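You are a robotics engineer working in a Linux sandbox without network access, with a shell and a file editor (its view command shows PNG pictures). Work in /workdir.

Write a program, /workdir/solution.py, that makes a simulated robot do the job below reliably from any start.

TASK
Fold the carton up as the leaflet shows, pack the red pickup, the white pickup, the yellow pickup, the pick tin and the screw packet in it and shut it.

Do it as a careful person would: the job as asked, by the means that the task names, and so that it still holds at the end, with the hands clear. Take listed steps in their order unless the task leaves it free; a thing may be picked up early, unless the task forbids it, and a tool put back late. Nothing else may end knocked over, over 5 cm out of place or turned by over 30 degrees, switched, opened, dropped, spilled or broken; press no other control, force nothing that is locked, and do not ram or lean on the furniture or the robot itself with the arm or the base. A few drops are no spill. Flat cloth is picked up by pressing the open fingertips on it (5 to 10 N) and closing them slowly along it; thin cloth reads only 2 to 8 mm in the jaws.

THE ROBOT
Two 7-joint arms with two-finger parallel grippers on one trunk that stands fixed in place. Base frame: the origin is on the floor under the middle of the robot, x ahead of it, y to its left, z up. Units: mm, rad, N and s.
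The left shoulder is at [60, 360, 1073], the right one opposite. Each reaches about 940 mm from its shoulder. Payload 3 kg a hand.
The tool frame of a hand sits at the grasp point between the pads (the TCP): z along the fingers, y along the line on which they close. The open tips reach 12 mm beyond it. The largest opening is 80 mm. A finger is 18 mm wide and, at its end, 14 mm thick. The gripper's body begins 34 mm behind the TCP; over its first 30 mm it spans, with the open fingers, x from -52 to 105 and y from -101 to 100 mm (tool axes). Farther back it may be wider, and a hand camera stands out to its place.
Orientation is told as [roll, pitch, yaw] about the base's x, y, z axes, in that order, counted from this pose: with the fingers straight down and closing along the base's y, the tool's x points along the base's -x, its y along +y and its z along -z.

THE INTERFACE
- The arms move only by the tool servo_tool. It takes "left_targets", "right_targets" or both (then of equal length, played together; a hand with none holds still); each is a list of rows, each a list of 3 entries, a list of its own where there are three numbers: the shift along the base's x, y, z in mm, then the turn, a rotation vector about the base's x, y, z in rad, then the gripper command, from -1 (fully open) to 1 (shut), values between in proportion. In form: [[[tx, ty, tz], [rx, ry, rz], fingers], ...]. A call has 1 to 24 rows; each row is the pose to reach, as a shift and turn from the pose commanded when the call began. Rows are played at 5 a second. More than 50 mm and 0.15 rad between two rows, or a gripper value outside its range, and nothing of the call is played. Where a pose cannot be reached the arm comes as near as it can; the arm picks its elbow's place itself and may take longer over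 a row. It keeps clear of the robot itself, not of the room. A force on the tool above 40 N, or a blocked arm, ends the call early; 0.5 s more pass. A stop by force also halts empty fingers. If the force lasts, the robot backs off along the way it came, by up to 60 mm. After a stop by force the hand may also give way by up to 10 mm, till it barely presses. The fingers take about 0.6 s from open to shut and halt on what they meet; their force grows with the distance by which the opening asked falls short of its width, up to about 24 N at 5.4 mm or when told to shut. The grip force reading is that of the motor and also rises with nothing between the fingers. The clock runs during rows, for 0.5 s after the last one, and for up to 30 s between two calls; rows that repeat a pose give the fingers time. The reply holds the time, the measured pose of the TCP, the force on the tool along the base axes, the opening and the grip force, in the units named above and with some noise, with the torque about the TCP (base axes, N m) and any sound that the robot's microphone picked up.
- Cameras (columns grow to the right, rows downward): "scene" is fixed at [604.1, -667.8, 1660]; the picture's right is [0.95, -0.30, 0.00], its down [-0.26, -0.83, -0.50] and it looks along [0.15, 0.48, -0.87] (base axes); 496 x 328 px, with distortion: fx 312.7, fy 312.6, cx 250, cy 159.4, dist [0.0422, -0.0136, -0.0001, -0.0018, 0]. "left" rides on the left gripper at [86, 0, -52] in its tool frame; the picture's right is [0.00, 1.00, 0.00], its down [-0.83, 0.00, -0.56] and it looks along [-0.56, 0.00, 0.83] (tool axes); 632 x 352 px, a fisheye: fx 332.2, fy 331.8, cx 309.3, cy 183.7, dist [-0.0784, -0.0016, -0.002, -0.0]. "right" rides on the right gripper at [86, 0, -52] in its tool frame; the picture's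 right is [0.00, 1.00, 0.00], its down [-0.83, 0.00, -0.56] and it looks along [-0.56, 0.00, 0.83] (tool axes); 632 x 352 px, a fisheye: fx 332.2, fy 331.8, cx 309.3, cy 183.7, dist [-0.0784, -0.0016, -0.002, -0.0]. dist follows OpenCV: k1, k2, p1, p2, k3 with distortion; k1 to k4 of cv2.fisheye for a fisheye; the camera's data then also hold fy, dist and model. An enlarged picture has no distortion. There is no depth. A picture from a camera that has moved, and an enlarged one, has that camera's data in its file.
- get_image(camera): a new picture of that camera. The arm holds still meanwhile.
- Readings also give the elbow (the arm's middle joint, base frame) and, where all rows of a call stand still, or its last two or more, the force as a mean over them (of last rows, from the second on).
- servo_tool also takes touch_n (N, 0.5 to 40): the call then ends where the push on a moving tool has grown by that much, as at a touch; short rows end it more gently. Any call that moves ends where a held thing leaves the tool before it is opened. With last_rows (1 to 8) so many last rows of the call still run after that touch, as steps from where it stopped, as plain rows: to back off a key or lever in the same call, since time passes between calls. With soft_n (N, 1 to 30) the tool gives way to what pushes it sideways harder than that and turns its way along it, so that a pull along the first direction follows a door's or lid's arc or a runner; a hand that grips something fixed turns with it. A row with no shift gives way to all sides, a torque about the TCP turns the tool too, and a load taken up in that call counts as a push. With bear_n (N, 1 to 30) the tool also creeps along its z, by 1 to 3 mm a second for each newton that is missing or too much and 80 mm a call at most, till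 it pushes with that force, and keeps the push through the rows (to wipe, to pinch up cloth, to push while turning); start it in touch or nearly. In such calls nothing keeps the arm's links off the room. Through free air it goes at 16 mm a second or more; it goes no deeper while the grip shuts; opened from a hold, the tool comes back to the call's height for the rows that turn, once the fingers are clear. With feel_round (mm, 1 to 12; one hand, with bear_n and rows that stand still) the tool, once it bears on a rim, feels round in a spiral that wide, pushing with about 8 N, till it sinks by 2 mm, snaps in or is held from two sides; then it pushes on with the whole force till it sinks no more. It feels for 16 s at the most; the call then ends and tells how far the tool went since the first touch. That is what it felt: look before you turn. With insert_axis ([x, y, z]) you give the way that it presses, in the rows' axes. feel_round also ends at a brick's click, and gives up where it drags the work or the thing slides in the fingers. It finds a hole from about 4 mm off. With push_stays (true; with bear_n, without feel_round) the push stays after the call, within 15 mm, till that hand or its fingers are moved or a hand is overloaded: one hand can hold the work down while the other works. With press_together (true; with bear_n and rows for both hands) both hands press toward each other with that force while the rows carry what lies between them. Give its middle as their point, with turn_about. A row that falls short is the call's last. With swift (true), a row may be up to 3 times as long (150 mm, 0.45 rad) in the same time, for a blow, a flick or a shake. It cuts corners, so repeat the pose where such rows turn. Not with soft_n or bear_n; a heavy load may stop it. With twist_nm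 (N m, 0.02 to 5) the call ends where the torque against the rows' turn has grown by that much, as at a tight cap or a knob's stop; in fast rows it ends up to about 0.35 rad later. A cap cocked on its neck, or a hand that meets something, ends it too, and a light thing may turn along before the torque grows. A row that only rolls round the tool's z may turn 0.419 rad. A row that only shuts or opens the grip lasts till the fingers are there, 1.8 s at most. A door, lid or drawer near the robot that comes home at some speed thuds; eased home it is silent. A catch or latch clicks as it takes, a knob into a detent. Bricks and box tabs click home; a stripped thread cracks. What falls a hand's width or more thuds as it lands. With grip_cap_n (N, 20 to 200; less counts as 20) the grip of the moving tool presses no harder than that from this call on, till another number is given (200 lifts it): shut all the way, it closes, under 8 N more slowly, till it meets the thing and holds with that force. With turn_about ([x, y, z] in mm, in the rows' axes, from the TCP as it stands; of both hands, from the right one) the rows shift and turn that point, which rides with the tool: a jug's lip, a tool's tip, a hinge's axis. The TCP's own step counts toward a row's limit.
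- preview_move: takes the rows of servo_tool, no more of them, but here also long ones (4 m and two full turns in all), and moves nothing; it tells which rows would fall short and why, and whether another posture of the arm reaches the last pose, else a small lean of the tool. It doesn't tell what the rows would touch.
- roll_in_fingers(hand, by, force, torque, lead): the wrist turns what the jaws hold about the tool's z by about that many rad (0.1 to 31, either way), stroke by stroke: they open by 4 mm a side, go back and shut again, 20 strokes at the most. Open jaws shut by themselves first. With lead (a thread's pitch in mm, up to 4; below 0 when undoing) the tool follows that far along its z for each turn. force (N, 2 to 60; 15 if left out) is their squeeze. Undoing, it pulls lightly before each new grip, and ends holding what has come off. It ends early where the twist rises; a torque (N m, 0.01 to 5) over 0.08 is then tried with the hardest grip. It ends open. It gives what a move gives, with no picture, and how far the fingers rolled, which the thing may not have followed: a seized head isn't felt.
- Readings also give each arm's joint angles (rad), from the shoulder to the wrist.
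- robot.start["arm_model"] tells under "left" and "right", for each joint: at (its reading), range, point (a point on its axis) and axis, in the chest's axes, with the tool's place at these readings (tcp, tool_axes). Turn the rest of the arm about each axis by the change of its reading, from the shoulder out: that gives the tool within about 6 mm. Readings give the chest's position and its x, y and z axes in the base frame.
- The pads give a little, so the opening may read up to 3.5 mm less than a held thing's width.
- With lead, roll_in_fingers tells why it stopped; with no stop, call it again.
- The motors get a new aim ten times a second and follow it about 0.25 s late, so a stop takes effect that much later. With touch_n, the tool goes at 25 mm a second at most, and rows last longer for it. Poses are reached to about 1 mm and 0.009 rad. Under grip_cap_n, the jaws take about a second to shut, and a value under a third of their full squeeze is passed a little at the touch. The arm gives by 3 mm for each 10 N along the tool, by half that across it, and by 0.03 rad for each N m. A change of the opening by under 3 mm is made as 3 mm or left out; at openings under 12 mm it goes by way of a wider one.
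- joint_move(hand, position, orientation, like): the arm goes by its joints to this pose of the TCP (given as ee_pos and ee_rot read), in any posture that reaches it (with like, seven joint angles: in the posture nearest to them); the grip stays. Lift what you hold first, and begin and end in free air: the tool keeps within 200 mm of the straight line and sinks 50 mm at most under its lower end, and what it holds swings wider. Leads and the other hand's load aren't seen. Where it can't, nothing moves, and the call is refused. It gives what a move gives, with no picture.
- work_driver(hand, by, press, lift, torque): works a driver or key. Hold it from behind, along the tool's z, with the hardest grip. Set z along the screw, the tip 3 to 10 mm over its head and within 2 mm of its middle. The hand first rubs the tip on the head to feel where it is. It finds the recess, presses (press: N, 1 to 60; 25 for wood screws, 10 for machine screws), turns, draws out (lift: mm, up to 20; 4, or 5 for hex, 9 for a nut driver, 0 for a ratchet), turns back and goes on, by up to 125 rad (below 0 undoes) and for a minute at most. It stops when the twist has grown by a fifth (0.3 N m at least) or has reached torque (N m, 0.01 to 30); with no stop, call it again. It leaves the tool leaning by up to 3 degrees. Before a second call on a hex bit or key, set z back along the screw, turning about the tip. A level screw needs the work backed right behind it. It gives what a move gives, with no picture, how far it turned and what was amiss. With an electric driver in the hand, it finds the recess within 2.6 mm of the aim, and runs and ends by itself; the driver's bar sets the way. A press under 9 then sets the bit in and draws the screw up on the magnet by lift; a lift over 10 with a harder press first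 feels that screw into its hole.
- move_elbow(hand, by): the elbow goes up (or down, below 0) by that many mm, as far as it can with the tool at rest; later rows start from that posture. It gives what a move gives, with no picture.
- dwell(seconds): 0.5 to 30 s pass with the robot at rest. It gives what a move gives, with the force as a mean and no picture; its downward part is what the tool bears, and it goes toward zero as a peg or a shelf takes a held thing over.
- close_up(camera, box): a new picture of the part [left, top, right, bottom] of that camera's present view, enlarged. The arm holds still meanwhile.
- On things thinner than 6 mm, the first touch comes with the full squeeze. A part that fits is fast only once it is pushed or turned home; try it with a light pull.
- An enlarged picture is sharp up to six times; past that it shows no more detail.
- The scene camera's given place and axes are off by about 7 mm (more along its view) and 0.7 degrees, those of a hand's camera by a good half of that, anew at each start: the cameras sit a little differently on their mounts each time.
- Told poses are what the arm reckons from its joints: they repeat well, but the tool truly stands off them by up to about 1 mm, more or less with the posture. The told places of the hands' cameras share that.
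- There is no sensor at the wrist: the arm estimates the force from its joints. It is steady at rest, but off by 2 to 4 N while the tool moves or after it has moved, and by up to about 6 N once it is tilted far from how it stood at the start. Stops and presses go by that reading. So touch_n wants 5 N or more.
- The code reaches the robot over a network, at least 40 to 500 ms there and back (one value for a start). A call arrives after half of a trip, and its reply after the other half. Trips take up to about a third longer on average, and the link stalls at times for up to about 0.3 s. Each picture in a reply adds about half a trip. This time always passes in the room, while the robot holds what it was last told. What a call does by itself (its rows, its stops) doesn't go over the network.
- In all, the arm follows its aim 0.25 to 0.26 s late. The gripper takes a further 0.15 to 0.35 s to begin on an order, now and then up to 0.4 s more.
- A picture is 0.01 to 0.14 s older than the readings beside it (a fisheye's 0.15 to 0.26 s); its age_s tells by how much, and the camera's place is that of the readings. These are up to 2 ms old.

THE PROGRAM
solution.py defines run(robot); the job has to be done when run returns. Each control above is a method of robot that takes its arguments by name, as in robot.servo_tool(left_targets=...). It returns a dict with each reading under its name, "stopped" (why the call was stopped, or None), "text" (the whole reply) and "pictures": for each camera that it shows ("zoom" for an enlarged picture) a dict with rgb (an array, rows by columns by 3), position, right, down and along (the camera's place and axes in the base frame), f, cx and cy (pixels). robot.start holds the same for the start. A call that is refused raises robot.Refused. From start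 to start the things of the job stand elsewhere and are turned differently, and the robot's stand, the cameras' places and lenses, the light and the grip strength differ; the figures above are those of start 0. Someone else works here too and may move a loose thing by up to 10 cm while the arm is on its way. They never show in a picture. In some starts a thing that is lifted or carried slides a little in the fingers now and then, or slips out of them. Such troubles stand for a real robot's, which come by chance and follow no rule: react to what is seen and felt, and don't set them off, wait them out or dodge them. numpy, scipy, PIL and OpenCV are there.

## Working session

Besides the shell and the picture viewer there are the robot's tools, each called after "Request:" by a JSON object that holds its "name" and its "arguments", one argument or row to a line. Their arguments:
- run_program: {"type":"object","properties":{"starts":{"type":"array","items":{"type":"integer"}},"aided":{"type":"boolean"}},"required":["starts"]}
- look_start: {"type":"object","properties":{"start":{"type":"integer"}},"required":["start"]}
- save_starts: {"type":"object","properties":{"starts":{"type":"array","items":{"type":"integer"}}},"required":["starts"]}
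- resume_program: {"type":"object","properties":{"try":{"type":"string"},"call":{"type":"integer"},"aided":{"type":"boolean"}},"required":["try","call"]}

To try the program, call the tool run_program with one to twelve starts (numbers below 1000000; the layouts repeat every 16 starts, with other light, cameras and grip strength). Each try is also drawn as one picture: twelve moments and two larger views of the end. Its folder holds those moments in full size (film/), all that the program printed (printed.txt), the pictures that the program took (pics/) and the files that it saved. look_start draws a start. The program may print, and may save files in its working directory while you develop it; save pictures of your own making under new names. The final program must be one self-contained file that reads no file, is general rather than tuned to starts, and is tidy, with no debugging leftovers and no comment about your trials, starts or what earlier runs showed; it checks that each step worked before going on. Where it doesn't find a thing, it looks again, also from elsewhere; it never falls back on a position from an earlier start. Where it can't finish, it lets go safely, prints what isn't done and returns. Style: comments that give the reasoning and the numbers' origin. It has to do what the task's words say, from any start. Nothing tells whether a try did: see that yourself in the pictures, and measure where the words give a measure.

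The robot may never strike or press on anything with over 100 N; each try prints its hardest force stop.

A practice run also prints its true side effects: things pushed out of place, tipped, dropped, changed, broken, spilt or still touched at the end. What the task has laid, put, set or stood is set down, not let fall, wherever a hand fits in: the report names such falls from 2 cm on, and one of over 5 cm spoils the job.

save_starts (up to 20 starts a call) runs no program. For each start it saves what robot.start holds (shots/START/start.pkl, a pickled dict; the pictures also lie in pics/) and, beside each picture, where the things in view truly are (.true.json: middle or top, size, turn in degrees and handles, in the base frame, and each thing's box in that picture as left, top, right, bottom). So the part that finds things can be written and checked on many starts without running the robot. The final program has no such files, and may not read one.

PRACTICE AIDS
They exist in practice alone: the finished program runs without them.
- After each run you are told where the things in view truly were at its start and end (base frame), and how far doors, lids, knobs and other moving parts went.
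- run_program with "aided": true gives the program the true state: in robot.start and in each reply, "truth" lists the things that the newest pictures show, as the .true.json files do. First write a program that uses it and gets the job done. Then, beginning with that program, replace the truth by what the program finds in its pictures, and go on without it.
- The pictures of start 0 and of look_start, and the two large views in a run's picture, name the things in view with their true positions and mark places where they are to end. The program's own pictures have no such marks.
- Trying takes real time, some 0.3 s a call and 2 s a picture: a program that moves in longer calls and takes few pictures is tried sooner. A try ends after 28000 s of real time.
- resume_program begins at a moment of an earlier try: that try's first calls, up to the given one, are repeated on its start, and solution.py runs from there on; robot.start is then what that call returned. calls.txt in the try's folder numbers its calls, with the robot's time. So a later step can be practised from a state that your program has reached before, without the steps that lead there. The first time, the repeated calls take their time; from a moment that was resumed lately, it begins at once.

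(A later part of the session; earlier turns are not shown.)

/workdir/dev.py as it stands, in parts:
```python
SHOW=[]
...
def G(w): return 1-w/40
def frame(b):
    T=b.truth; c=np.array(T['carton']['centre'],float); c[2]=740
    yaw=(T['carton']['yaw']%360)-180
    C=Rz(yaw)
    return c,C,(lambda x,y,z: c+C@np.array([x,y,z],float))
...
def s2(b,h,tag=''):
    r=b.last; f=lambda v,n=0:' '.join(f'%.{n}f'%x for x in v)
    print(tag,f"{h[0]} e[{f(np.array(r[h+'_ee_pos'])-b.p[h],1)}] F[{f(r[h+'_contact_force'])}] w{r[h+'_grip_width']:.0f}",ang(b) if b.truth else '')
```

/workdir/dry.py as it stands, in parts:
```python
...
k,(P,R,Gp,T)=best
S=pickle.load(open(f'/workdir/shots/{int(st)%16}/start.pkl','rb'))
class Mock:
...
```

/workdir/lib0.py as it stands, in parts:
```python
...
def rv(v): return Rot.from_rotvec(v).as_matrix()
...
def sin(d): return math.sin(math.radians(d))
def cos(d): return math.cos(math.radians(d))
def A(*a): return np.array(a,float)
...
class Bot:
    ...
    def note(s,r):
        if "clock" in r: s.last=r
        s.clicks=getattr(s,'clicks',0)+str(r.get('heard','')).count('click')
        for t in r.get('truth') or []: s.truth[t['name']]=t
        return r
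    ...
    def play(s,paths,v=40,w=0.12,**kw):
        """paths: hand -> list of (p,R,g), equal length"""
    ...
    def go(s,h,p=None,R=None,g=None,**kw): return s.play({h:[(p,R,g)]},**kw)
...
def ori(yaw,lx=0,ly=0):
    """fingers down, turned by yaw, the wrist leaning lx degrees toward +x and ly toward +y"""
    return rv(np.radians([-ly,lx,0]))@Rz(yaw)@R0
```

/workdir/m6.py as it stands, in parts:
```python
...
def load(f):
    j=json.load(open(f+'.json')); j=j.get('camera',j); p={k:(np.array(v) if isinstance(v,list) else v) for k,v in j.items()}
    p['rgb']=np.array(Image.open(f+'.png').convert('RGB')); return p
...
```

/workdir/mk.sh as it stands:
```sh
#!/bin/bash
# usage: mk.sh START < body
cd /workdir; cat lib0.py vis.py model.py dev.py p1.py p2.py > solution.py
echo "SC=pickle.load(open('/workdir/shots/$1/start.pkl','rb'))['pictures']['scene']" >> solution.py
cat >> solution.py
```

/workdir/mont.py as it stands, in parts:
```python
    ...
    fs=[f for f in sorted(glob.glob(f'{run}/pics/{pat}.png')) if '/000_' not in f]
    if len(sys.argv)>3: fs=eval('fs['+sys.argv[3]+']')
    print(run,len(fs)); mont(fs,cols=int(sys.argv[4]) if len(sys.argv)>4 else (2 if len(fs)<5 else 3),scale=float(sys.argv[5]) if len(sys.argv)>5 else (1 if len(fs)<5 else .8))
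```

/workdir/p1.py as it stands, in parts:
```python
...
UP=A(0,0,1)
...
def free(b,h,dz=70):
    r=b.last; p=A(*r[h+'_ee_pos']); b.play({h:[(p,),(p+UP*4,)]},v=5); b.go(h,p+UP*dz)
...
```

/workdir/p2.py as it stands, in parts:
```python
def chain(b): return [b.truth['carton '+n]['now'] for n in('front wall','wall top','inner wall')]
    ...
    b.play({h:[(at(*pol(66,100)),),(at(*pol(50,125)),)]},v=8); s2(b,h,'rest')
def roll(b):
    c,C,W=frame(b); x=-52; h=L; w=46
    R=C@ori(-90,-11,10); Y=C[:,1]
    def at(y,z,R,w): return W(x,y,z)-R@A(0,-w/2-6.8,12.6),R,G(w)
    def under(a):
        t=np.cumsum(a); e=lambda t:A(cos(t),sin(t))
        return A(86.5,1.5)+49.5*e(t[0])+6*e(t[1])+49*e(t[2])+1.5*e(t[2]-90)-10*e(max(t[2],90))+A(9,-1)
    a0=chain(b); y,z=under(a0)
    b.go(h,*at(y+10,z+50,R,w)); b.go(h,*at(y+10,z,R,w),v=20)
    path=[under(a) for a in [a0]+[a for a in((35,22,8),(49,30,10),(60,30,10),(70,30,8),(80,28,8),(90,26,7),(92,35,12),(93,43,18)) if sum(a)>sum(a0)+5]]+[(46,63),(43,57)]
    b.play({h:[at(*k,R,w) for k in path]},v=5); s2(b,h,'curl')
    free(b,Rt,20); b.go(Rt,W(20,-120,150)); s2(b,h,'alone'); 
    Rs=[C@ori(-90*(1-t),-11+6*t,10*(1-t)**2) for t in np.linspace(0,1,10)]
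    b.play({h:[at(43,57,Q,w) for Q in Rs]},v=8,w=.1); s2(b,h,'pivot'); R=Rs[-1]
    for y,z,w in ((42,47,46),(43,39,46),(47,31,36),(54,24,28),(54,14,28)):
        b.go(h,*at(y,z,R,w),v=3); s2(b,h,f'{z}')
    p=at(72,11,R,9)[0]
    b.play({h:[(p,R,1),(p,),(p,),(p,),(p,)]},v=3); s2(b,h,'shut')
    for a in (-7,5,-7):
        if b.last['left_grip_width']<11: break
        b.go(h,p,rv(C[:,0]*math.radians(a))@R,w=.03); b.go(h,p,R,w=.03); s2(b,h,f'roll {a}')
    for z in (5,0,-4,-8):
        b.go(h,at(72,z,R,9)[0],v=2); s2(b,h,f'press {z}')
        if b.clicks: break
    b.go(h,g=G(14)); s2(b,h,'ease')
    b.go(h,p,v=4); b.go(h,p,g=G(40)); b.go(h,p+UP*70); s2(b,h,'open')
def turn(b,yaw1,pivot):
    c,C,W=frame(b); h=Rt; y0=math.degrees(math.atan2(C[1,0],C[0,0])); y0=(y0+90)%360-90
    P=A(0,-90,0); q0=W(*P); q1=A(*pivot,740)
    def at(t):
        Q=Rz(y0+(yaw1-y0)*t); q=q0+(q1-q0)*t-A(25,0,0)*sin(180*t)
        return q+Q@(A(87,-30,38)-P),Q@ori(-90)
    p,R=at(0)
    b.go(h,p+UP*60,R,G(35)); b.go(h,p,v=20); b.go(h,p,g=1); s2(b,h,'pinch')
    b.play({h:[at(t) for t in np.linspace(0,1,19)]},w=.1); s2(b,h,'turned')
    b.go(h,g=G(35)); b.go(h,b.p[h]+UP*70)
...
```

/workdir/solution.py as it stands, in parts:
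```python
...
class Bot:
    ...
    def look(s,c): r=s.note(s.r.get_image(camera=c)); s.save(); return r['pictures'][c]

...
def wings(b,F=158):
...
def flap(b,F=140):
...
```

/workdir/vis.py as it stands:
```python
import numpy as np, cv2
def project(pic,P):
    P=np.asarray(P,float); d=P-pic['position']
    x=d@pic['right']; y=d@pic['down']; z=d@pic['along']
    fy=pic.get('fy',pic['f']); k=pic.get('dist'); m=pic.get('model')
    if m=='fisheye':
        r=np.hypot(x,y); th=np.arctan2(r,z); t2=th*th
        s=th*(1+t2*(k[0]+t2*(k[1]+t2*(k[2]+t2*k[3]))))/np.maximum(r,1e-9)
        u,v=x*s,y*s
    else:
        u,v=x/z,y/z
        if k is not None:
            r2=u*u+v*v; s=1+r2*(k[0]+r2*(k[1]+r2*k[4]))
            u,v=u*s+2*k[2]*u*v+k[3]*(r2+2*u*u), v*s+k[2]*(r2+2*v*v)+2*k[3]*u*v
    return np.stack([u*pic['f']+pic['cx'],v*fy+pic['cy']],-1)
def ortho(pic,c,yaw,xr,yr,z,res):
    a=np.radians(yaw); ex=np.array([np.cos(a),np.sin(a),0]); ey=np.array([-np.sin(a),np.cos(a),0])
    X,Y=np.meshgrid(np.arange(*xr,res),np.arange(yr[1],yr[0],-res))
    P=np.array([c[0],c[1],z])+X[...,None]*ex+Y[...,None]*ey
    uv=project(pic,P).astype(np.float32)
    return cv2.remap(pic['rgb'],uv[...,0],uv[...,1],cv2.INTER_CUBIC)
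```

Request:
{"name": "resume_program", "arguments": {
  "try": "035_start15",
  "call": 93,
  "aided": true
}}

```text
start 15: the program ran to its end; ended at 244 s after 21 calls; force stops 0; side effects: none; picture: runs/038_start15/film.png
truly, at the start (base frame, mm): carton middle [699.0, -320.0, 741.0], turned 163.0 degrees; red pickup middle [829.0, 22.0, 758.0], turned -86.0 degrees; carton inside top [699.0, -321.0, 743.0], turned 163.0 degrees; white pickup middle [771.0, 15.0, 758.0], turned -95.0 degrees; yellow pickup middle [713.0, 7.0, 758.0], turned -88.0 degrees; pick tin middle [640.0, 54.0, 757.0], turned -80.0 degrees; screw packet middle [639.0, -26.0, 757.0], turned -96.0 degrees; grey t-shirt middle [715.0, 306.0, 781.0], its own corners (two of the hem, then the upper outer ends) [[579.0, 350.0, 742.0], [715.0, 324.0, 741.0], [629.0, 229.0, 743.0], [645.0, 384.0, 741.0]], the middle of its top edge [854.0, 297.0, 749.0], 13% lying open; packing board middle [724.0, 13.0, 744.0], turned -90.0 degrees; carton right back ear middle [560.0, -393.0, 741.0], turned to 0.0 degrees (shut 90.0, open 0.0); carton right side middle [593.0, -287.0, 741.0], turned to 0.0 degrees (shut 90.0, open 0.0); carton right lid wing middle [538.0, -501.0, 741.0], turned to 0.0 degrees (shut 90.0, open 0.0); carton right front ear middle [626.0, -179.0, 741.0], turned to -0.0 degrees (shut 90.0, open 0.0); carton back wall middle [666.0, -426.0, 741.0], turned to -0.0 degrees (shut 90.0, open 0.0); carton inner wall middle [748.0, -160.0, 741.0], turned to 0.0 degrees (shut 90.0, open 0.0); carton lid middle [635.0, -527.0, 741.0], turned to -0.0 degrees (shut 90.0, open 0.0)
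truly, at the end (base frame, mm): carton middle [625.0, -287.0, 742.0], turned 174.0 degrees; red pickup middle [829.0, 22.0, 758.0], turned -86.0 degrees; carton inside top [625.0, -288.0, 743.0], turned 174.0 degrees; white pickup middle [771.0, 15.0, 758.0], turned -95.0 degrees; yellow pickup middle [713.0, 7.0, 758.0], turned -88.0 degrees; pick tin middle [640.0, 54.0, 757.0], turned -80.0 degrees; carton right front ear middle [572.0, -195.0, 771.0], turned to 84.1 degrees (shut 90.0, open 0.0); carton front wall middle [637.0, -177.0, 749.0], turned to 18.1 degrees (shut 90.0, open 0.0); carton wall top middle [639.0, -151.0, 759.0], turned to 13.3 degrees (shut 90.0, open 0.0); carton right side middle [535.0, -277.0, 766.0], turned to 80.0 degrees (shut 90.0, open 0.0); carton inner wall middle [642.0, -128.0, 773.0], turned to 0.3 degrees (shut 90.0, open 0.0); carton left back ear middle [683.0, -381.0, 773.0], turned to 79.8 degrees (shut 90.0, open 0.0); carton left front ear middle [700.0, -204.0, 773.0], turned to 77.2 degrees (shut 90.0, open 0.0); carton back wall middle [614.0, -397.0, 742.0], turned to -0.1 degrees (shut 90.0, open 0.0); carton right back ear middle [552.0, -367.0, 770.0], turned to 80.6 degrees (shut 90.0, open 0.0); carton left side middle [718.0, -296.0, 765.0], turned to 74.2 degrees (shut 90.0, open 0.0)
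truly, parts that move: carton right back ear turns from 90 (shut) to 0 (open) degrees: 0 at the start, 0 to 80.9 on the way, 80.6 at the end; carton right side turns from 90 (shut) to 0 (open) degrees: 0 at the start, 0 to 88.5 on the way, 80 at the end; carton right lid wing turns from 90 (shut) to 0 (open) degrees: 0 at the start, 0 to 0 on the way, 0 at the end; carton right front ear turns from 90 (shut) to 0 (open) degrees: -0 at the start, -0 to 89.4 on the way, 84.1 at the end; carton back wall turns from 90 (shut) to 0 (open) degrees: -0 at the start, -0.7 to 0.1 on the way, -0.1 at the end; carton inner wall turns from 90 (shut) to 0 (open) degrees: 0 at the start, 0 to 12.6 on the way, 0.3 at the end; carton lid turns from 90 (shut) to 0 (open) degrees: -0 at the start, -0.1 to 0.1 on the way, 0.1 at the end; carton left back ear turns from 90 (shut) to 0 (open) degrees: 80.1 at the start, 79.8 to 80.1 on the way, 79.8 at the end
state from 035_start15
curl l e[-0.0 -0.9 0.3] F[2 -1 -0] w46 FW=25 RS=76 WT=13 | 630 -293 741 y175 t0
alone l e[0.5 -0.9 -0.0] F[2 1 0] w46 FW=25 RS=76 WT=13 | 630 -293 741 y175 t0
pivot l e[0.3 -0.9 0.3] F[2 0 1] w46 FW=25 RS=76 WT=13 | 630 -293 741 y175 t0
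47 l e[0.1 -0.7 0.3] F[2 0 2] w46 FW=25 RS=76 WT=13 | 630 -293 741 y175 t0
39 l e[0.6 -0.7 -0.1] F[1 2 2] w46 FW=25 RS=76 WT=13 | 630 -293 741 y175 t0
31 l e[0.3 -1.3 0.4] F[1 1 3] w36 FW=25 RS=76 WT=13 | 630 -293 741 y175 t0
24 l e[0.4 -0.6 0.0] F[2 -0 0] w28 FW=25 RS=76 WT=13 | 630 -293 741 y175 t0
14 l e[0.4 -0.2 -0.4] F[2 1 1] w28 FW=25 RS=76 WT=13 | 630 -293 741 y175 t0
shut l e[0.7 -1.5 2.8] F[3 -2 5] w3 FW=25 RS=76 WT=13 | 629 -297 742 y175 t0
press 5 l e[1.6 -1.9 7.2] F[2 0 12] w3 FW=24 RS=79 WT=13 | 629 -297 742 y175 t0
press 0 l e[3.2 -2.0 9.5] F[6 -2 14] w3 FW=22 RS=82 WT=13 | 629 -297 742 y175 t0
press -4 l e[3.9 -1.9 10.9] F[5 1 18] w3 FW=14 RS=86 WT=13 | 629 -297 742 y174 t0
press -8 l e[4.6 -1.9 12.8] F[7 -0 20] w3 FW=8 RS=88 WT=13 | 628 -297 742 y174 t0
ease l e[4.4 -1.9 13.9] F[2 2 3] w14 FW=10 RS=85 WT=13 | 629 -292 742 y174 t0
open l e[0.4 -0.3 -0.5] F[1 1 0] w40 FW=18 RS=80 WT=13 | 625 -287 742 y174 t0
```

Request:
{"name": "resume_program", "arguments": {
  "try": "035_start15",
  "call": 94,
  "aided": true
}}

```text
start 15: the program ran to its end; ended at 254 s after 22 calls; force stops 1, the hardest at 40 N; side effects: none; picture: runs/039_start15/film.png
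truly, at the start (base frame, mm): carton middle [699.0, -320.0, 741.0], turned 163.0 degrees; red pickup middle [829.0, 22.0, 758.0], turned -86.0 degrees; carton inside top [699.0, -321.0, 743.0], turned 163.0 degrees; white pickup middle [771.0, 15.0, 758.0], turned -95.0 degrees; yellow pickup middle [713.0, 7.0, 758.0], turned -88.0 degrees; pick tin middle [640.0, 54.0, 757.0], turned -80.0 degrees; screw packet middle [639.0, -26.0, 757.0], turned -96.0 degrees; grey t-shirt middle [715.0, 306.0, 781.0], its own corners (two of the hem, then the upper outer ends) [[579.0, 350.0, 742.0], [715.0, 324.0, 741.0], [629.0, 229.0, 743.0], [645.0, 384.0, 741.0]], the middle of its top edge [854.0, 297.0, 749.0], 13% lying open; packing board middle [724.0, 13.0, 744.0], turned -90.0 degrees; carton right back ear middle [560.0, -393.0, 741.0], turned to 0.0 degrees (shut 90.0, open 0.0); carton right side middle [593.0, -287.0, 741.0], turned to 0.0 degrees (shut 90.0, open 0.0); carton right lid wing middle [538.0, -501.0, 741.0], turned to 0.0 degrees (shut 90.0, open 0.0); carton right front ear middle [626.0, -179.0, 741.0], turned to -0.0 degrees (shut 90.0, open 0.0); carton back wall middle [666.0, -426.0, 741.0], turned to -0.0 degrees (shut 90.0, open 0.0); carton inner wall middle [748.0, -160.0, 741.0], turned to 0.0 degrees (shut 90.0, open 0.0); carton lid middle [635.0, -527.0, 741.0], turned to -0.0 degrees (shut 90.0, open 0.0)
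truly, at the end (base frame, mm): carton middle [636.0, -293.0, 742.0], turned 175.0 degrees; red pickup middle [829.0, 22.0, 758.0], turned -86.0 degrees; carton inside top [636.0, -294.0, 743.0], turned 175.0 degrees; white pickup middle [771.0, 15.0, 758.0], turned -95.0 degrees; yellow pickup middle [713.0, 7.0, 758.0], turned -88.0 degrees; pick tin middle [640.0, 54.0, 757.0], turned -80.0 degrees; screw packet middle [639.0, -26.0, 757.0], turned -96.0 degrees; carton right front ear middle [585.0, -205.0, 767.0], turned to 89.6 degrees (shut 90.0, open 0.0); carton wall top middle [643.0, -209.0, 791.0], turned to 83.9 degrees (shut 90.0, open 0.0); carton inner wall middle [643.0, -213.0, 767.0], turned to 95.3 degrees (shut 90.0, open 0.0); carton front wall middle [643.0, -206.0, 766.0], turned to 89.4 degrees (shut 90.0, open 0.0); carton right side middle [549.0, -286.0, 766.0], turned to 88.9 degrees (shut 90.0, open 0.0); carton left front ear middle [700.0, -214.0, 767.0], turned to 89.6 degrees (shut 90.0, open 0.0); carton left back ear middle [689.0, -385.0, 767.0], turned to 79.3 degrees (shut 90.0, open 0.0); carton right back ear middle [569.0, -376.0, 767.0], turned to 80.0 degrees (shut 90.0, open 0.0); carton back wall middle [627.0, -404.0, 742.0], turned to -0.2 degrees (shut 90.0, open 0.0)
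truly, parts that move: carton right back ear turns from 90 (shut) to 0 (open) degrees: 0 at the start, 0 to 80.8 on the way, 80 at the end; carton right side turns from 90 (shut) to 0 (open) degrees: 0 at the start, 0 to 90 on the way, 88.9 at the end; carton right lid wing turns from 90 (shut) to 0 (open) degrees: 0 at the start, 0 to 0 on the way, 0 at the end; carton right front ear turns from 90 (shut) to 0 (open) degrees: -0 at the start, -0 to 124.9 on the way, 89.6 at the end; carton back wall turns from 90 (shut) to 0 (open) degrees: -0 at the start, -0.2 to 0.2 on the way, -0.2 at the end; carton inner wall turns from 90 (shut) to 0 (open) degrees: 0 at the start, 0 to 109.5 on the way, 95.3 at the end; carton lid turns from 90 (shut) to 0 (open) degrees: -0 at the start, -0 to 0.1 on the way, 0.1 at the end; carton wall top turns from 90 (shut) to 0 (open) degrees: 27.6 at the start, 13.8 to 96.6 on the way, 83.9 at the end
state from 035_start15
curl l e[1.3 3.1 6.6] F[-2 16 13] w46 FW=97 IW=23 RS=75 WT=46 | 630 -293 741 y175 t0
alone l e[0.3 -1.3 5.7] F[2 5 7] w46 FW=96 IW=23 RS=76 WT=49 | 630 -296 741 y176 t0
pivot l e[0.3 -1.9 4.1] F[3 2 7] w45 FW=96 IW=20 RS=77 WT=53 | 634 -305 741 y177 t0
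47 l e[1.1 -2.6 11.9] F[-3 8 19] w45 FW=96 IW=21 RS=78 WT=53 | 635 -306 741 y177 t0
39 l e[1.4 -4.1 18.7] F[-6 9 28] w44 FW=96 IW=22 RS=78 WT=54 | 635 -306 741 y177 t0
31 l e[1.3 -7.4 25.1] F[-4 5 37] w35 FW=95 IW=22 RS=81 WT=58 | 636 -306 741 y177 t0
   stopped: stopped in row 2 (left hand): the force on the tool passed its limit at 40 N (the readings are from after the stop); the commanded pose is now the measured one
24 l e[0.0 0.0 0.0] F[1 3 8] w28 FW=92 IW=19 RS=83 WT=62 | 637 -309 741 y177 t0
14 l e[-0.9 0.7 -1.7] F[1 1 4] w28 FW=89 IW=58 RS=90 WT=97 | 635 -292 741 y175 t0
shut l e[-0.3 1.8 -0.3] F[-1 1 9] w9 FW=90 IW=110 RS=88 WT=71 | 636 -292 742 y175 t0
press 5 l e[-0.3 1.6 5.6] F[-2 3 16] w9 FW=90 IW=109 RS=88 WT=71 | 636 -292 741 y175 t0
press 0 l e[-0.1 1.3 10.4] F[-5 7 24] w9 FW=90 IW=108 RS=88 WT=72 | 636 -292 741 y175 t0
press -4 l e[0.7 0.6 13.9] F[-6 9 31] w9 FW=90 IW=105 RS=89 WT=75 | 637 -293 741 y175 t0
   note: ['heard: click, click']
press -8 l e[1.1 -0.3 16.3] F[-7 10 34] w9 FW=90 IW=100 RS=89 WT=80 | 637 -294 742 y175 t0
ease l e[1.5 -0.8 16.4] F[1 -0 1] w14 FW=90 IW=99 RS=89 WT=80 | 637 -294 741 y175 t0
open l e[-0.8 1.4 -3.6] F[2 2 0] w40 FW=89 IW=95 RS=89 WT=84 | 636 -293 742 y175 t0
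```

```bash
cd /workdir
python3 - <<'E'
s=open('p2.py').read()
i=s.index('def roll(b)'); j=s.index('def turn(')
s=s[:i]+'''def roll(b):
    c,C,W=frame(b); x=-55; h=L; w=40
    R=C@ori(-90,-11,10); Y=C[:,1]
    def at(y,z,R,w,k=(0,6.8)): return W(x,y,z)-R@A(k[0],-w/2-k[1],12.6),R,G(w)
    def under(a):
        t=np.cumsum(a); e=lambda t:A(cos(t),sin(t))
        return A(86.5,1.5)+49.5*e(t[0])+6*e(t[1])+49*e(t[2])+1.5*e(t[2]-90)-10*e(max(t[2],90))+A(9,-1)
    a0=chain(b); y,z=under(a0)
    b.go(h,*at(y+10,z+50,R,w)); b.go(h,*at(y+10,z,R,w),v=20)
    path=[under(a) for a in [a0]+[a for a in((35,22,8),(49,30,10),(60,30,10),(70,30,8),(80,28,8),(87,28,8)) if sum(a)>sum(a0)+5]]
    b.play({h:[at(*k,R,w) for k in path]},v=5); s2(b,h,'curl')
    for y,z in ((67,77),(66,66),(66,57),(66,49)):
        b.go(h,*at(y,z,R,w),v=4); s2(b,h,f'{z}')
    K=(9,13.6); print(R@A(9,0,0)); x=-62
    b.play({h:[at(60,50,R,w,K),at(43,52,R,w,K)]},v=4); s2(b,h,'slide')
    free(b,Rt,20); b.go(Rt,W(20,-120,150)); s2(b,h,'alone'); 
    Rs=[C@ori(-90*(1-t),-11+3*t,10*(1-t)**2) for t in np.linspace(0,1,10)]
    b.play({h:[at(43,52,Q,w,K) for Q in Rs]},v=8,w=.1); s2(b,h,'pivot'); R=C@ori(0,-5); x=-53
    for y,z,w in ((49,43,40),(49,35,40),(51,28,33),(55,22,28),(55,14,28)):
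        b.go(h,*at(y,z,R,w),v=3); s2(b,h,f'{z}')
    p=at(72,11,R,9)[0]
    b.play({h:[(p,R,1),(p,),(p,),(p,),(p,)]},v=3); s2(b,h,'shut')
    for a in (-7,5,-7):
        if b.last['left_grip_width']<11: break
        b.go(h,p,rv(C[:,0]*math.radians(a))@R,w=.03); b.go(h,p,R,w=.03); s2(b,h,f'roll {a}')
    b.go(h,at(72,-3,R,9)[0],v=2); s2(b,h,f'press')
    b.go(h,g=G(13)); s2(b,h,'ease')
    for z in (-7,):
        b.go(h,at(72,z,R,9)[0],v=2); s2(b,h,f'press {z}')
    b.go(h,p,v=4); b.go(h,p,g=G(40)); b.go(h,p+UP*70); s2(b,h,'open')
'''+s[j:]
open('p2.py','w').write(s)
E
./mk.sh 15 <<'E'
def run(robot):
    b=Bot(robot); SHOW[:]=['FW','WT','IW','RS','LS','RFE']
    roll(b)
E
python3 dry.py 35 94 2>&1 | head; python3 -c "
exec(open('lib0.py').read()); print(ori(-90)@A(9,0,0), ori(0)@A(9,0,0))"
```

```text
call 5: clearance (31, 'box', 'wrist') L[ 605. -221.  834.] R[ 660. -338.  747.]
call 6: clearance (32, 'box', 'wrist') L[ 605. -222.  823.] R[ 660. -338.  747.]
call 9: clearance (10, 'wrist', 'wrist') L[ 602. -254.  812.] R[ 660. -338.  747.]
call 10: clearance (10, 'wrist', 'wrist') L[ 602. -254.  812.] R[ 660. -338.  751.]
call 11: clearance (10, 'wrist', 'wrist') L[ 602. -254.  812.] R[ 660. -338.  767.]
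call 12: clearance (26, 'wrist', 'wrist') L[ 602. -254.  812.] R[ 639. -414.  890.]
dry ok 25 calls 40 s
[-1.99840144e-15  9.00000000e+00  0.00000000e+00] [-9.  0.  0.]
```

Request:
{"name": "resume_program", "arguments": {
  "try": "035_start15",
  "call": 94,
  "aided": true
}}

```text
start 15: the program ran to its end; ended at 262 s after 29 calls; force stops 0; side effects: none; picture: runs/040_start15/film.png
truly, at the start (base frame, mm): carton middle [699.0, -320.0, 741.0], turned 163.0 degrees; red pickup middle [829.0, 22.0, 758.0], turned -86.0 degrees; carton inside top [699.0, -321.0, 743.0], turned 163.0 degrees; white pickup middle [771.0, 15.0, 758.0], turned -95.0 degrees; yellow pickup middle [713.0, 7.0, 758.0], turned -88.0 degrees; pick tin middle [640.0, 54.0, 757.0], turned -80.0 degrees; screw packet middle [639.0, -26.0, 757.0], turned -96.0 degrees; grey t-shirt middle [715.0, 306.0, 781.0], its own corners (two of the hem, then the upper outer ends) [[579.0, 350.0, 742.0], [715.0, 324.0, 741.0], [629.0, 229.0, 743.0], [645.0, 384.0, 741.0]], the middle of its top edge [854.0, 297.0, 749.0], 13% lying open; packing board middle [724.0, 13.0, 744.0], turned -90.0 degrees; carton right back ear middle [560.0, -393.0, 741.0], turned to 0.0 degrees (shut 90.0, open 0.0); carton right side middle [593.0, -287.0, 741.0], turned to 0.0 degrees (shut 90.0, open 0.0); carton right lid wing middle [538.0, -501.0, 741.0], turned to 0.0 degrees (shut 90.0, open 0.0); carton right front ear middle [626.0, -179.0, 741.0], turned to -0.0 degrees (shut 90.0, open 0.0); carton back wall middle [666.0, -426.0, 741.0], turned to -0.0 degrees (shut 90.0, open 0.0); carton inner wall middle [748.0, -160.0, 741.0], turned to 0.0 degrees (shut 90.0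, open 0.0); carton lid middle [635.0, -527.0, 741.0], turned to -0.0 degrees (shut 90.0, open 0.0)
truly, at the end (base frame, mm): carton middle [631.0, -293.0, 742.0], turned 175.0 degrees; red pickup middle [829.0, 22.0, 758.0], turned -86.0 degrees; carton inside top [630.0, -295.0, 743.0], turned 175.0 degrees; white pickup middle [771.0, 15.0, 758.0], turned -95.0 degrees; yellow pickup middle [713.0, 7.0, 758.0], turned -88.0 degrees; pick tin middle [640.0, 54.0, 757.0], turned -80.0 degrees; screw packet middle [639.0, -26.0, 757.0], turned -96.0 degrees; carton right front ear middle [580.0, -205.0, 766.0], turned to 89.6 degrees (shut 90.0, open 0.0); carton wall top middle [637.0, -210.0, 791.0], turned to 88.4 degrees (shut 90.0, open 0.0); carton inner wall middle [637.0, -213.0, 767.0], turned to 90.7 degrees (shut 90.0, open 0.0); carton front wall middle [638.0, -206.0, 766.0], turned to 89.4 degrees (shut 90.0, open 0.0); carton right side middle [544.0, -286.0, 766.0], turned to 89.2 degrees (shut 90.0, open 0.0); carton left front ear middle [695.0, -215.0, 766.0], turned to 89.6 degrees (shut 90.0, open 0.0); carton left back ear middle [683.0, -386.0, 766.0], turned to 79.6 degrees (shut 90.0, open 0.0); carton right back ear middle [564.0, -375.0, 766.0], turned to 80.3 degrees (shut 90.0, open 0.0); carton back wall middle [621.0, -404.0, 742.0], turned to -0.1 degrees (shut 90.0, open 0.0)
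truly, parts that move: carton right back ear turns from 90 (shut) to 0 (open) degrees: 0 at the start, 0 to 80.8 on the way, 80.3 at the end; carton right side turns from 90 (shut) to 0 (open) degrees: 0 at the start, 0 to 90.1 on the way, 89.2 at the end; carton right lid wing turns from 90 (shut) to 0 (open) degrees: 0 at the start, 0 to 0 on the way, 0 at the end; carton right front ear turns from 90 (shut) to 0 (open) degrees: -0 at the start, -0 to 108.2 on the way, 89.6 at the end; carton back wall turns from 90 (shut) to 0 (open) degrees: -0 at the start, -0.5 to 0.2 on the way, -0.1 at the end; carton inner wall turns from 90 (shut) to 0 (open) degrees: 0 at the start, 0 to 105.2 on the way, 90.7 at the end; carton lid turns from 90 (shut) to 0 (open) degrees: -0 at the start, -0 to -0 on the way, -0 at the end; carton wall top turns from 90 (shut) to 0 (open) degrees: 27.6 at the start, 13.8 to 98.2 on the way, 88.4 at the end
state from 035_start15
curl l e[0.0 -1.0 0.3] F[3 2 2] w40 FW=91 IW=5 LS=74 RFE=95 RS=76 WT=24 | 630 -293 741 y175 t0
77 l e[-0.0 -1.5 3.8] F[3 2 6] w40 FW=92 IW=10 LS=75 RFE=100 RS=76 WT=33 | 630 -293 741 y175 t0
66 l e[0.2 -2.4 5.4] F[3 1 9] w40 FW=92 IW=13 LS=77 RFE=103 RS=78 WT=43 | 630 -293 741 y175 t0
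57 l e[-0.2 -2.7 5.8] F[2 -0 9] w40 FW=88 IW=13 LS=81 RFE=102 RS=81 WT=62 | 630 -293 741 y175 t0
49 l e[-0.1 -3.3 8.6] F[2 -1 12] w40 FW=87 IW=13 LS=84 RFE=103 RS=84 WT=72 | 630 -293 741 y175 t0
[ 0.92189247  8.81689216 -1.5532311 ]
slide l e[1.6 1.1 3.6] F[2 8 6] w40 FW=91 IW=12 LS=86 RFE=108 RS=86 WT=73 | 630 -293 741 y175 t0
alone l e[0.7 -1.1 3.0] F[3 2 5] w40 FW=91 IW=11 LS=86 RFE=107 RS=86 WT=75 | 629 -294 741 y175 t0
pivot l e[1.1 -2.0 2.5] F[6 -0 5] w40 FW=91 IW=11 LS=86 RFE=106 RS=87 WT=77 | 629 -295 741 y175 t0
43 l e[1.1 -1.9 7.8] F[0 4 11] w39 FW=91 IW=12 LS=86 RFE=105 RS=89 WT=83 | 629 -295 741 y175 t0
35 l e[1.5 -2.3 13.4] F[-2 8 22] w39 FW=91 IW=21 LS=86 RFE=105 RS=90 WT=80 | 629 -295 741 y175 t0
28 l e[1.5 -2.8 6.9] F[4 0 6] w33 FW=90 IW=35 LS=86 RFE=92 RS=90 WT=94 | 629 -295 741 y176 t0
22 l e[0.6 -2.9 4.3] F[-0 -0 8] w29 FW=90 IW=43 LS=86 RFE=90 RS=90 WT=98 | 629 -293 741 y175 t0
   stopped: stopped in row 3 (left hand): the held thing left the tool; the commanded pose is now the measured one
14 l e[0.0 0.0 0.0] F[1 1 2] w29 FW=90 IW=50 LS=86 RFE=90 RS=90 WT=98 | 629 -293 741 y175 t0
shut l e[1.0 -3.8 9.2] F[-2 -3 14] w20 FW=89 IW=69 LS=86 RFE=90 RS=89 WT=92 | 630 -292 741 y175 t0
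roll -7 l e[1.3 -2.8 8.1] F[0 -2 11] w17 FW=89 IW=84 LS=86 RFE=90 RS=89 WT=82 | 630 -292 741 y175 t0
roll 5 l e[1.6 -1.7 6.7] F[-1 0 13] w9 FW=90 IW=105 LS=86 RFE=90 RS=89 WT=75 | 630 -295 742 y175 t0
   note: ['heard: click, click']
press l e[2.2 -2.1 19.6] F[-6 8 33] w9 FW=90 IW=100 LS=86 RFE=90 RS=89 WT=80 | 630 -295 742 y175 t0
ease l e[3.0 -2.5 19.3] F[1 0 1] w13 FW=90 IW=99 LS=86 RFE=90 RS=89 WT=80 | 631 -295 742 y175 t0
press -7 l e[1.4 -3.5 14.3] F[-1 3 22] w13 FW=90 IW=91 LS=86 RFE=90 RS=89 WT=88 | 631 -295 741 y175 t0
open l e[0.9 0.5 0.0] F[2 0 -1] w40 FW=89 IW=91 LS=86 RFE=90 RS=89 WT=88 | 631 -293 742 y175 t0
```

```bash
cd /workdir; tail -1 runs/040_start15/calls.txt
./mk.sh 15 <<'E'
def run(robot):
    b=Bot(robot)
    b.go(L,A(600,20,920)); SHOW[:]=['RLW','LLW','LF','L','BW']
    turn(b,180,(627,-354)); b.go(Rt,A(650,-300,980),ori(90,5,0)); b.look(Rt)
    if b.last['left_contact_force'][0].__class__ is int: return
    wings(b); flap(b)
E
cat > /tmp/t.py <<'E'
E
python3 dry.py 40 123 2>&1 | head
python3 - <<'E'
s=open('/workdir/dry.py').read()
s=s.replace("S=pickle.load(","""if len(sys.argv)>3:
    x,y,a=map(float,sys.argv[3].split(',')); T['carton']={**T['carton'],'centre':[x,y,741],'yaw':a}
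    for n in('lid flap','right lid wing','left lid wing'): T['carton '+n]={'name':'carton '+n,'now':20}
S=pickle.load(""",1)
open('/workdir/dry.py','w').write(s)
E
cp solution.py /tmp/keep.py; sed -i 's/^    turn(b,180,(627,-354)); /    /; /__class__ is int/d' solution.py; python3 dry.py 40 123 627,-444,0 2>&1 | head -20; cp /tmp/keep.py solution.py
```

```text
123 261.8 s servo_tool
dry ok 11 calls 23 s
call 10: clearance (19, 'body', 'box') L[ 601. -184.  746.] R[ 764. -180.  762.]
call 11: clearance (18, 'body', 'box') L[ 601. -184.  746.] R[ 764. -180.  755.]
call 12: clearance (4, 'body', 'box') L[ 601. -184.  746.] R[ 749. -180.  755.]
call 13: clearance (3, 'body', 'box') L[ 601. -184.  746.] R[ 733. -180.  787.]
call 14: clearance (6, 'body', 'box') L[ 601. -184.  746.] R[ 763. -180.  792.]
call 15: clearance (33, 'body', 'box') L[ 601. -184.  746.] R[ 763. -180.  842.]
call 17: clearance (31, 'body', 'box') L[ 601. -184.  776.] R[ 763. -180.  842.]
call 18: clearance (32, 'body', 'box') L[ 601. -184.  776.] R[ 752. -264.  850.]
call 24: clearance (34, 'wrist', 'wrist') L[ 625. -157.  744.] R[ 769. -236.  818.]
call 25: clearance (20, 'wrist', 'wrist') L[ 625. -157.  744.] R[ 769. -236.  758.]
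call 26: clearance (18, 'wrist', 'wrist') L[ 625. -157.  744.] R[ 700. -236.  776.]
call 27: clearance (23, 'wrist', 'wrist') L[ 625. -157.  744.] R[ 694. -236.  766.]
call 29: clearance (22, 'wrist', 'wrist') L[ 625. -157.  744.] R[ 729. -236.  785.]
call 30: clearance (26, 'wrist', 'wrist') L[ 625. -157.  744.] R[ 734. -236.  835.]
call 31: clearance (27, 'wrist', 'box') L[ 625. -157.  744.] R[ 512. -248.  850.]
call 35: clearance (26, 'box', 'body') L[ 625. -157.  744.] R[ 554. -236.  776.]
call 36: clearance (23, 'box', 'body') L[ 625. -157.  744.] R[ 560. -236.  766.]
call 38: clearance (23, 'box', 'body') L[ 625. -157.  744.] R[ 525. -236.  785.]
call 41: clearance (24, 'box', 'body') L[ 625. -157.  814.] R[ 520. -236.  835.]
call 56: clearance (24, 'box', 'box') L[ 615. -152.  781.] R[ 624. -261.  743.]
```

```bash
cd /workdir; cat coll.py | head -60
cat > p3.py <<'E'
EX=A(1,0,0)
def e3(t): return A(0,-cos(t),sin(t))
def lidpt(bw,l,s): return A(0,-86.5,1.5)+49.5*e3(bw)+s*e3(bw+l)
def tool(z,y): return np.array([np.cross(y,z),y,z]).T
def clamp(b,x=-20,F=24):
    c,C,W=frame(b); R=C@ori(0); p=W(x,83.5,7.9+12.6)
    b.go(L,A(*p[:2],max(b.p[L][2],810)),R,G(30)); b.go(L,p+UP*6,v=15); b.go(L,g=G(13)); b.go(L,p-UP*F*.6,v=2); b.go(L,g=1); s2(b,L,'clamp')
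def drag(b,to):
    c,C,W=frame(b); R=C@ori(0,-5); q=A(-50,83.5,27)
    b.go(L,W(*q)+UP*45,R,G(30)); b.go(L,W(*q),v=15); b.go(L,g=1)
    b.go(L,A(*to,740)+q,ori(0,-5),v=15); s2(b,L,'dragged'); b.go(L,g=G(30))
def take_flap(b):
    c,C,W=frame(b); p0,R0_=b.p[L],b.R[L]; E=W(0,88,0); X=C[:,0]
    tilt=lambda a:(E+rv(-X*math.radians(a))@(p0-E),rv(-X*math.radians(a))@R0_,1)
    b.go(L,g=1)
    b.play({L:[tilt(a) for a in(5,10,15,20)]},w=.04); b.look(Rt); s2(b,L,'tilt')
    T=b.truth; print(C.T@(A(*T['carton lid flap']['centre'])-c))
    y=-338; z=100
    R=C@ori(0,0,-60); p=W(0,y+10,z)
    b.go(Rt,p+A(0,-60,60),R,-1); b.go(Rt,p+A(0,-60,0)); b.go(Rt,p,v=15); b.go(Rt,g=1); s2(b,Rt,'grip')
    def at(bw,l,lf): return W(*(lidpt(bw,l,162)+33*e3(bw+l+lf))),C@ori(0,0,bw+l+lf-90),1
    b.play({L:[tilt(10),tilt(0)],Rt:[at(*k) for k in((22,5,3),(24,6,4))][1:]*2},v=8,w=.04); s2(b,Rt,'flat')
    return at
E
sed -i 's/p1.py p2.py/p1.py p2.py p3.py/' mk.sh
./mk.sh 15 <<'E'
def run(robot):
    b=Bot(robot); SHOW[:]=['RLW','LLW','LF','L','BW']
    b.go(Rt,A(640,-520,1000),ori(0))
    drag(b,(640,-197)); b.look('scene')
    at=take_flap(b)
    b.look('scene')
E
python3 dry.py 40 123 2>&1 | head
```

```text
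from kin import *
def grid(xs,ys,zs,r): return [(x,y,z,r) for x in xs for y in ys for z in zs]
def hand_spheres(w):
    S=grid((-7,7),np.linspace(-88,88,12),(-46,-64,-82,-100),12)
    for s in(-1,1): S+=[(0,s*(w/2+7),4,10),(0,s*(w/2+14),-12,10),(0,s*(w/2+17),-27,11)]
    S+=[(93,0,-63,19),(70,0,-75,9),(50,0,-83,9)]+grid((-41,),(-7,7),(-53,-71),13)+[(0,0,-125,44),(0,68,-130,26),(0,-75,-118,12),(0,0,-160,46),(0,0,-210,50),(0,0,-245,50)]
    return np.array(S,float)
def spheres(K,q,w):
    x,R,P,Ax=K.fk(q); S=hand_spheres(w); out=[np.c_[x+S[:,:3]@R.T,S[:,3]]]
    wr,el,sh=P[4],P[3],P[0]; a5=Ax[4]*np.sign(Ax[4]@(wr-el)); a6=Ax[5]
    ex=[np.r_[wr,56],np.r_[wr+a6*60,50]]
    for t in np.linspace(0,1,8): ex.append(np.r_[wr-a5*(40+260*t)+a6*(70*max(0,1-t*1.4)),42+20*min(1,t*1.4)])
    for t in np.linspace(0,1,6): ex.append(np.r_[el+(sh-el)*t,75])
    return np.vstack(out+[np.array(ex)])
def clear(ql,wl,qr,wr):
    a=spheres(KL,ql,wl); b=spheres(KR,qr,wr)
    D=np.linalg.norm(a[:,None,:3]-b[None,:,:3],axis=2)-a[:,None,3]-b[None,:,3]
    i,j=np.unravel_index(D.argmin(),D.shape); nh=len(hand_spheres(0))
    nm=lambda i:'body' if i<96 else 'finger' if i<102 else 'cam' if i<105 else 'box' if i<109 else 'wrist' if i<nh+2 else 'arm'
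    return round(D.min()),nm(i),nm(j)
def ikp(K,p,R):
    """start from a posture aimed at the target, elbow up"""
    sh=K.pt[0]; az=math.atan2(p[1]-sh[1],p[0]-sh[0]); best=None
    for q7 in (0,-2.5,1.5):
        q=np.array([az*K.ax[0][2],.7,0,1.5,0,.9,q7]); q,e=K.ik(p,R,q)
        if best is None or e<best[1]-.5: best=(q,e)
    return best
def check(pl,Rl,wl,pr,Rr,wr,tag=''):
    ql,el=ikp(KL,pl,Rl); qr,er=ikp(KR,pr,Rr)
    print(tag,'errL %.0f errR %.0f'%(el,er),'q4 %.2f %.2f q7 %.2f %.2f'%(ql[3],qr[3],ql[6],qr[6]),clear(ql,wl,qr,wr))
Traceback (most recent call last):
  File "/workdir/dry.py", line 41, in <module>
    with contextlib.redirect_stdout(io.StringIO()): runpy.run_path('/workdir/solution.py')['run'](m)
                                                    ~~~~~~~~~~~~~~~~~~~~~~~~~~~~~~~~~~~~~~~~~~~~~^^^
  File "/workdir/solution.py", line 336, in run
    at=take_flap(b)
  File "/workdir/solution.py", line 324, in take_flap
    T=b.truth; print(C.T@(A(*T['carton lid flap']['centre'])-c))
                             ~^^^^^^^^^^^^^^^^^^^
KeyError: 'carton lid flap'
```

```bash
cd /workdir; python3 - <<'E'
s=open('p3.py').read()
s=s.replace("T=b.truth; print(C.T@(A(*T['carton lid flap']['centre'])-c))","T=b.truth; print([(n,(C.T@(A(*T[n]['centre'])-c)).round()) for n in('carton lid flap','carton lid') if n in T])")
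s=s.replace("""    b.go(L,g=1)
    b.play({L:[tilt""","""    b.play({L:[tilt""")
s=s.replace("b.go(L,A(*to,740)+q,ori(0,-5),v=15); s2(b,L,'dragged'); b.go(L,g=G(30))","b.go(L,A(*to,740)+q,ori(0,-5),v=15); s2(b,L,'dragged'); b.go(L,g=G(30)); b.go(L,b.p[L]+A(30,0,-4),ori(0)); b.go(L,g=1)")
s=s[:s.index("    b.play({L:[tilt(10)")]+'''    b.play({L:[tilt(0)],Rt:[at(24,6,4)]},v=8,w=.04); s2(b,Rt,'flat')
    for k in ((50,8,2),(88,12,0)): b.play({Rt:[at(*x) for x in np.linspace(k0 if k[0]>50 else (24,6,4),k,5)]},v=15); k0=k; s2(b,Rt,str(k))
    b.note(b.r.dwell(seconds=3)); b.look('scene')
    for k in ((40,3,30),(15,2,90),(12,2,120)): b.play({Rt:[at(*x) for x in np.linspace(k0,k,7)]},v=15); k0=k; s2(b,Rt,str(k))
    b.note(b.r.dwell(seconds=3)); b.look('scene')
    for k in ((15,2,70),(58,6,66)): b.play({Rt:[at(*x) for x in np.linspace(k0,k,7)]},v=15); k0=k; s2(b,Rt,str(k))
    b.note(b.r.dwell(seconds=2)); b.look('scene')
    b.play({Rt:[at(*x) for x in np.linspace(k0,(40,3,66),4)]},v=15)
    b.go(Rt,g=-1); b.go(Rt,b.p[Rt]-b.R[Rt][:,2]*60); s2(b,Rt,'rest')
'''
open('p3.py','w').write(s)
E
./mk.sh 15 <<'E'
def run(robot):
    b=Bot(robot); SHOW[:]=['RLW','LLW','LF','L','BW']
    b.go(Rt,A(640,-520,1000),ori(0))
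    drag(b,(640,-197)); b.look('scene')
    take_flap(b)
    b.look('scene')
E
python3 dry.py 40 123 640,-197,180 2>&1 | head
```

```text
Traceback (most recent call last):
  File "/workdir/dry.py", line 41, in <module>
    with contextlib.redirect_stdout(io.StringIO()): runpy.run_path('/workdir/solution.py')['run'](m)
                                                    ~~~~~~~~~~~~~~~~~~~~~~~~~~~~~~~~~~~~~~~~~~~~~^^^
  File "/workdir/solution.py", line 342, in run
    take_flap(b)
    ~~~~~~~~~^^^
  File "/workdir/solution.py", line 323, in take_flap
    T=b.truth; print([(n,(C.T@(A(*T[n]['centre'])-c)).round()) for n in('carton lid flap','carton lid') if n in T])
                                  ~~~~^^^^^^^^^^
```

```bash
cd /workdir; sed -i "s/{'name':'carton '+n,'now':20}/{'name':'carton '+n,'now':20,'centre':[0,0,0]}/" dry.py; python3 dry.py 40 123 640,-197,180 2>&1 | head
```

```text
call 18: clearance (-17, 'wrist', 'body') L[ 620. -114.  763.] R[ 640. -251.  983.]
call 21: clearance (-17, 'wrist', 'body') L[ 620. -114.  763.] R[ 640. -450.  915.]
dry ok 33 calls 46 s
```

```bash
cd /workdir; python3 - <<'E'
s=open('p3.py').read()
s=s.replace("b.go(L,b.p[L]+A(30,0,-4),ori(0)); b.go(L,g=1)","b.go(L,b.p[L]+A(25,0,3),ori(0,-15)); b.go(L,g=1)")
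s=s.replace("p=W(0,y+10,z)","p=W(25,y+10,z)").replace("W(*(lidpt(bw,l,162)+33*e3(bw+l+lf)))","W(*(lidpt(bw,l,162)+33*e3(bw+l+lf)+25*EX))").replace("(88,12,0)","(84,8,0)")
open('p3.py','w').write(s)
E
./mk.sh 15 <<'E'
def run(robot):
    b=Bot(robot); SHOW[:]=['RLW','LLW','LF','L','BW']
    b.go(Rt,A(640,-520,1000),ori(0))
    drag(b,(640,-197)); b.look('scene')
    take_flap(b)
    b.look('scene')
E
python3 dry.py 40 123 640,-197,180 2>&1 | head
```

```text
dry ok 33 calls 46 s
```

Request:
{"name": "resume_program", "arguments": {
  "try": "040_start15",
  "call": 123,
  "aided": true
}}

```text
start 15: the program ran to its end; ended at 327 s after 33 calls; force stops 0; side effects: px box front is still touched; px box inner is still touched; picture: runs/041_start15/film.png
truly, at the start (base frame, mm): carton middle [699.0, -320.0, 741.0], turned 163.0 degrees; red pickup middle [829.0, 22.0, 758.0], turned -86.0 degrees; carton inside top [699.0, -321.0, 743.0], turned 163.0 degrees; white pickup middle [771.0, 15.0, 758.0], turned -95.0 degrees; yellow pickup middle [713.0, 7.0, 758.0], turned -88.0 degrees; pick tin middle [640.0, 54.0, 757.0], turned -80.0 degrees; screw packet middle [639.0, -26.0, 757.0], turned -96.0 degrees; grey t-shirt middle [715.0, 306.0, 781.0], its own corners (two of the hem, then the upper outer ends) [[579.0, 350.0, 742.0], [715.0, 324.0, 741.0], [629.0, 229.0, 743.0], [645.0, 384.0, 741.0]], the middle of its top edge [854.0, 297.0, 749.0], 13% lying open; packing board middle [724.0, 13.0, 744.0], turned -90.0 degrees; carton right back ear middle [560.0, -393.0, 741.0], turned to 0.0 degrees (shut 90.0, open 0.0); carton right side middle [593.0, -287.0, 741.0], turned to 0.0 degrees (shut 90.0, open 0.0); carton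 right lid wing middle [538.0, -501.0, 741.0], turned to 0.0 degrees (shut 90.0, open 0.0); carton right front ear middle [626.0, -179.0, 741.0], turned to -0.0 degrees (shut 90.0, open 0.0); carton back wall middle [666.0, -426.0, 741.0], turned to -0.0 degrees (shut 90.0, open 0.0); carton inner wall middle [748.0, -160.0, 741.0], turned to 0.0 degrees (shut 90.0, open 0.0); carton lid middle [635.0, -527.0, 741.0], turned to -0.0 degrees (shut 90.0, open 0.0)
truly, at the end (base frame, mm): carton middle [640.0, -197.0, 742.0], turned -180.0 degrees; red pickup middle [829.0, 22.0, 758.0], turned -86.0 degrees; carton inside top [640.0, -198.0, 743.0], turned -180.0 degrees; white pickup middle [771.0, 15.0, 758.0], turned -95.0 degrees; yellow pickup middle [713.0, 7.0, 758.0], turned -88.0 degrees; screw packet middle [639.0, -26.0, 757.0], turned -96.0 degrees; carton inner wall middle [640.0, -117.0, 767.0], turned to 94.1 degrees (shut 90.0, open 0.0); carton front wall middle [640.0, -110.0, 766.0], turned to 89.5 degrees (shut 90.0, open 0.0); carton wall top middle [640.0, -113.0, 791.0], turned to 86.5 degrees (shut 90.0, open 0.0); carton right front ear middle [582.0, -114.0, 767.0], turned to 89.6 degrees (shut 90.0, open 0.0); carton left front ear middle [697.0, -113.0, 767.0], turned to 89.6 degrees (shut 90.0, open 0.0); carton right side middle [553.0, -197.0, 766.0], turned to 89.1 degrees (shut 90.0, open 0.0); carton lid flap middle [641.0, -471.0, 849.0], turned to 61.6 degrees (shut 90.0, open 0.0); carton left side middle [727.0, -197.0, 766.0], turned to 89.1 degrees (shut 90.0, open 0.0); packing board middle [724.0, 13.0, 744.0], turned -90.0 degrees; carton right back ear middle [580.0, -285.0, 766.0], turned to 80.9 degrees (shut 90.0,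 open 0.0)
truly, parts that move: carton right back ear turns from 90 (shut) to 0 (open) degrees: 0 at the start, 0 to 80.9 on the way, 80.9 at the end; carton right side turns from 90 (shut) to 0 (open) degrees: 0 at the start, 0 to 90.1 on the way, 89.1 at the end; carton right lid wing turns from 90 (shut) to 0 (open) degrees: 0 at the start, 0 to 0 on the way, 0 at the end; carton right front ear turns from 90 (shut) to 0 (open) degrees: -0 at the start, -0 to 108.2 on the way, 89.6 at the end; carton back wall turns from 90 (shut) to 0 (open) degrees: -0 at the start, -0.5 to 0.2 on the way, 0 at the end; carton inner wall turns from 90 (shut) to 0 (open) degrees: 0 at the start, 0 to 105.2 on the way, 94.1 at the end; carton lid turns from 90 (shut) to 0 (open) degrees: -0 at the start, -5.3 to 77.5 on the way, 27.2 at the end; carton wall top turns from 90 (shut) to 0 (open) degrees: 27.6 at the start, 13.8 to 98.2 on the way, 86.5 at the end
state from 040_start15
dragged l e[0.6 0.3 0.8] F[1 -0 0] w9  | 639 -197 742 y-180 t0
tilt l e[0.5 -0.2 0.4] F[3 -0 0] w9  | 639 -192 770 y180 t19
[('carton lid flap', array([   0., -299.,  123.])), ('carton lid', array([ -29., -313.,    2.]))]
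grip r e[-0.6 1.3 -0.4] F[1 2 0] w2 L=-5 LF=22 | 640 -192 769 y-180 t18
flat r e[-0.5 -4.9 1.2] F[2 -8 2] w2 L=21 LF=4 | 641 -193 741 y180 t0
(50, 8, 2) r e[-0.5 -0.4 -0.9] F[-2 -2 1] w2 L=50 LF=-3 | 640 -197 743 y-180 t1
(84, 8, 0) r e[-1.0 -0.4 -0.8] F[-0 -2 -4] w2 L=78 LF=-10 | 640 -199 752 y180 t6
(40, 3, 30) r e[-0.7 0.9 0.4] F[-0 1 1] w2 L=45 LF=20 | 640 -197 742 y180 t0
(15, 2, 90) r e[-0.2 0.4 0.9] F[-2 -1 0] w2 L=18 LF=87 | 640 -197 742 y-180 t0
(12, 2, 120) r e[-0.1 1.9 0.8] F[-2 3 -1] w2 L=14 LF=114 | 640 -199 742 y-180 t0
(15, 2, 70) r e[-0.3 0.1 1.2] F[-1 -0 -1] w2 L=18 LF=72 | 640 -196 742 y-180 t0
(58, 6, 66) r e[-0.7 -0.4 -0.3] F[1 -0 -4] w2 L=48 LF=60 | 640 -198 746 y-180 t2
rest r e[-0.9 0.0 -0.9] F[-0 -2 -1] w80 L=27 LF=62 | 640 -197 742 y-180 t0
```

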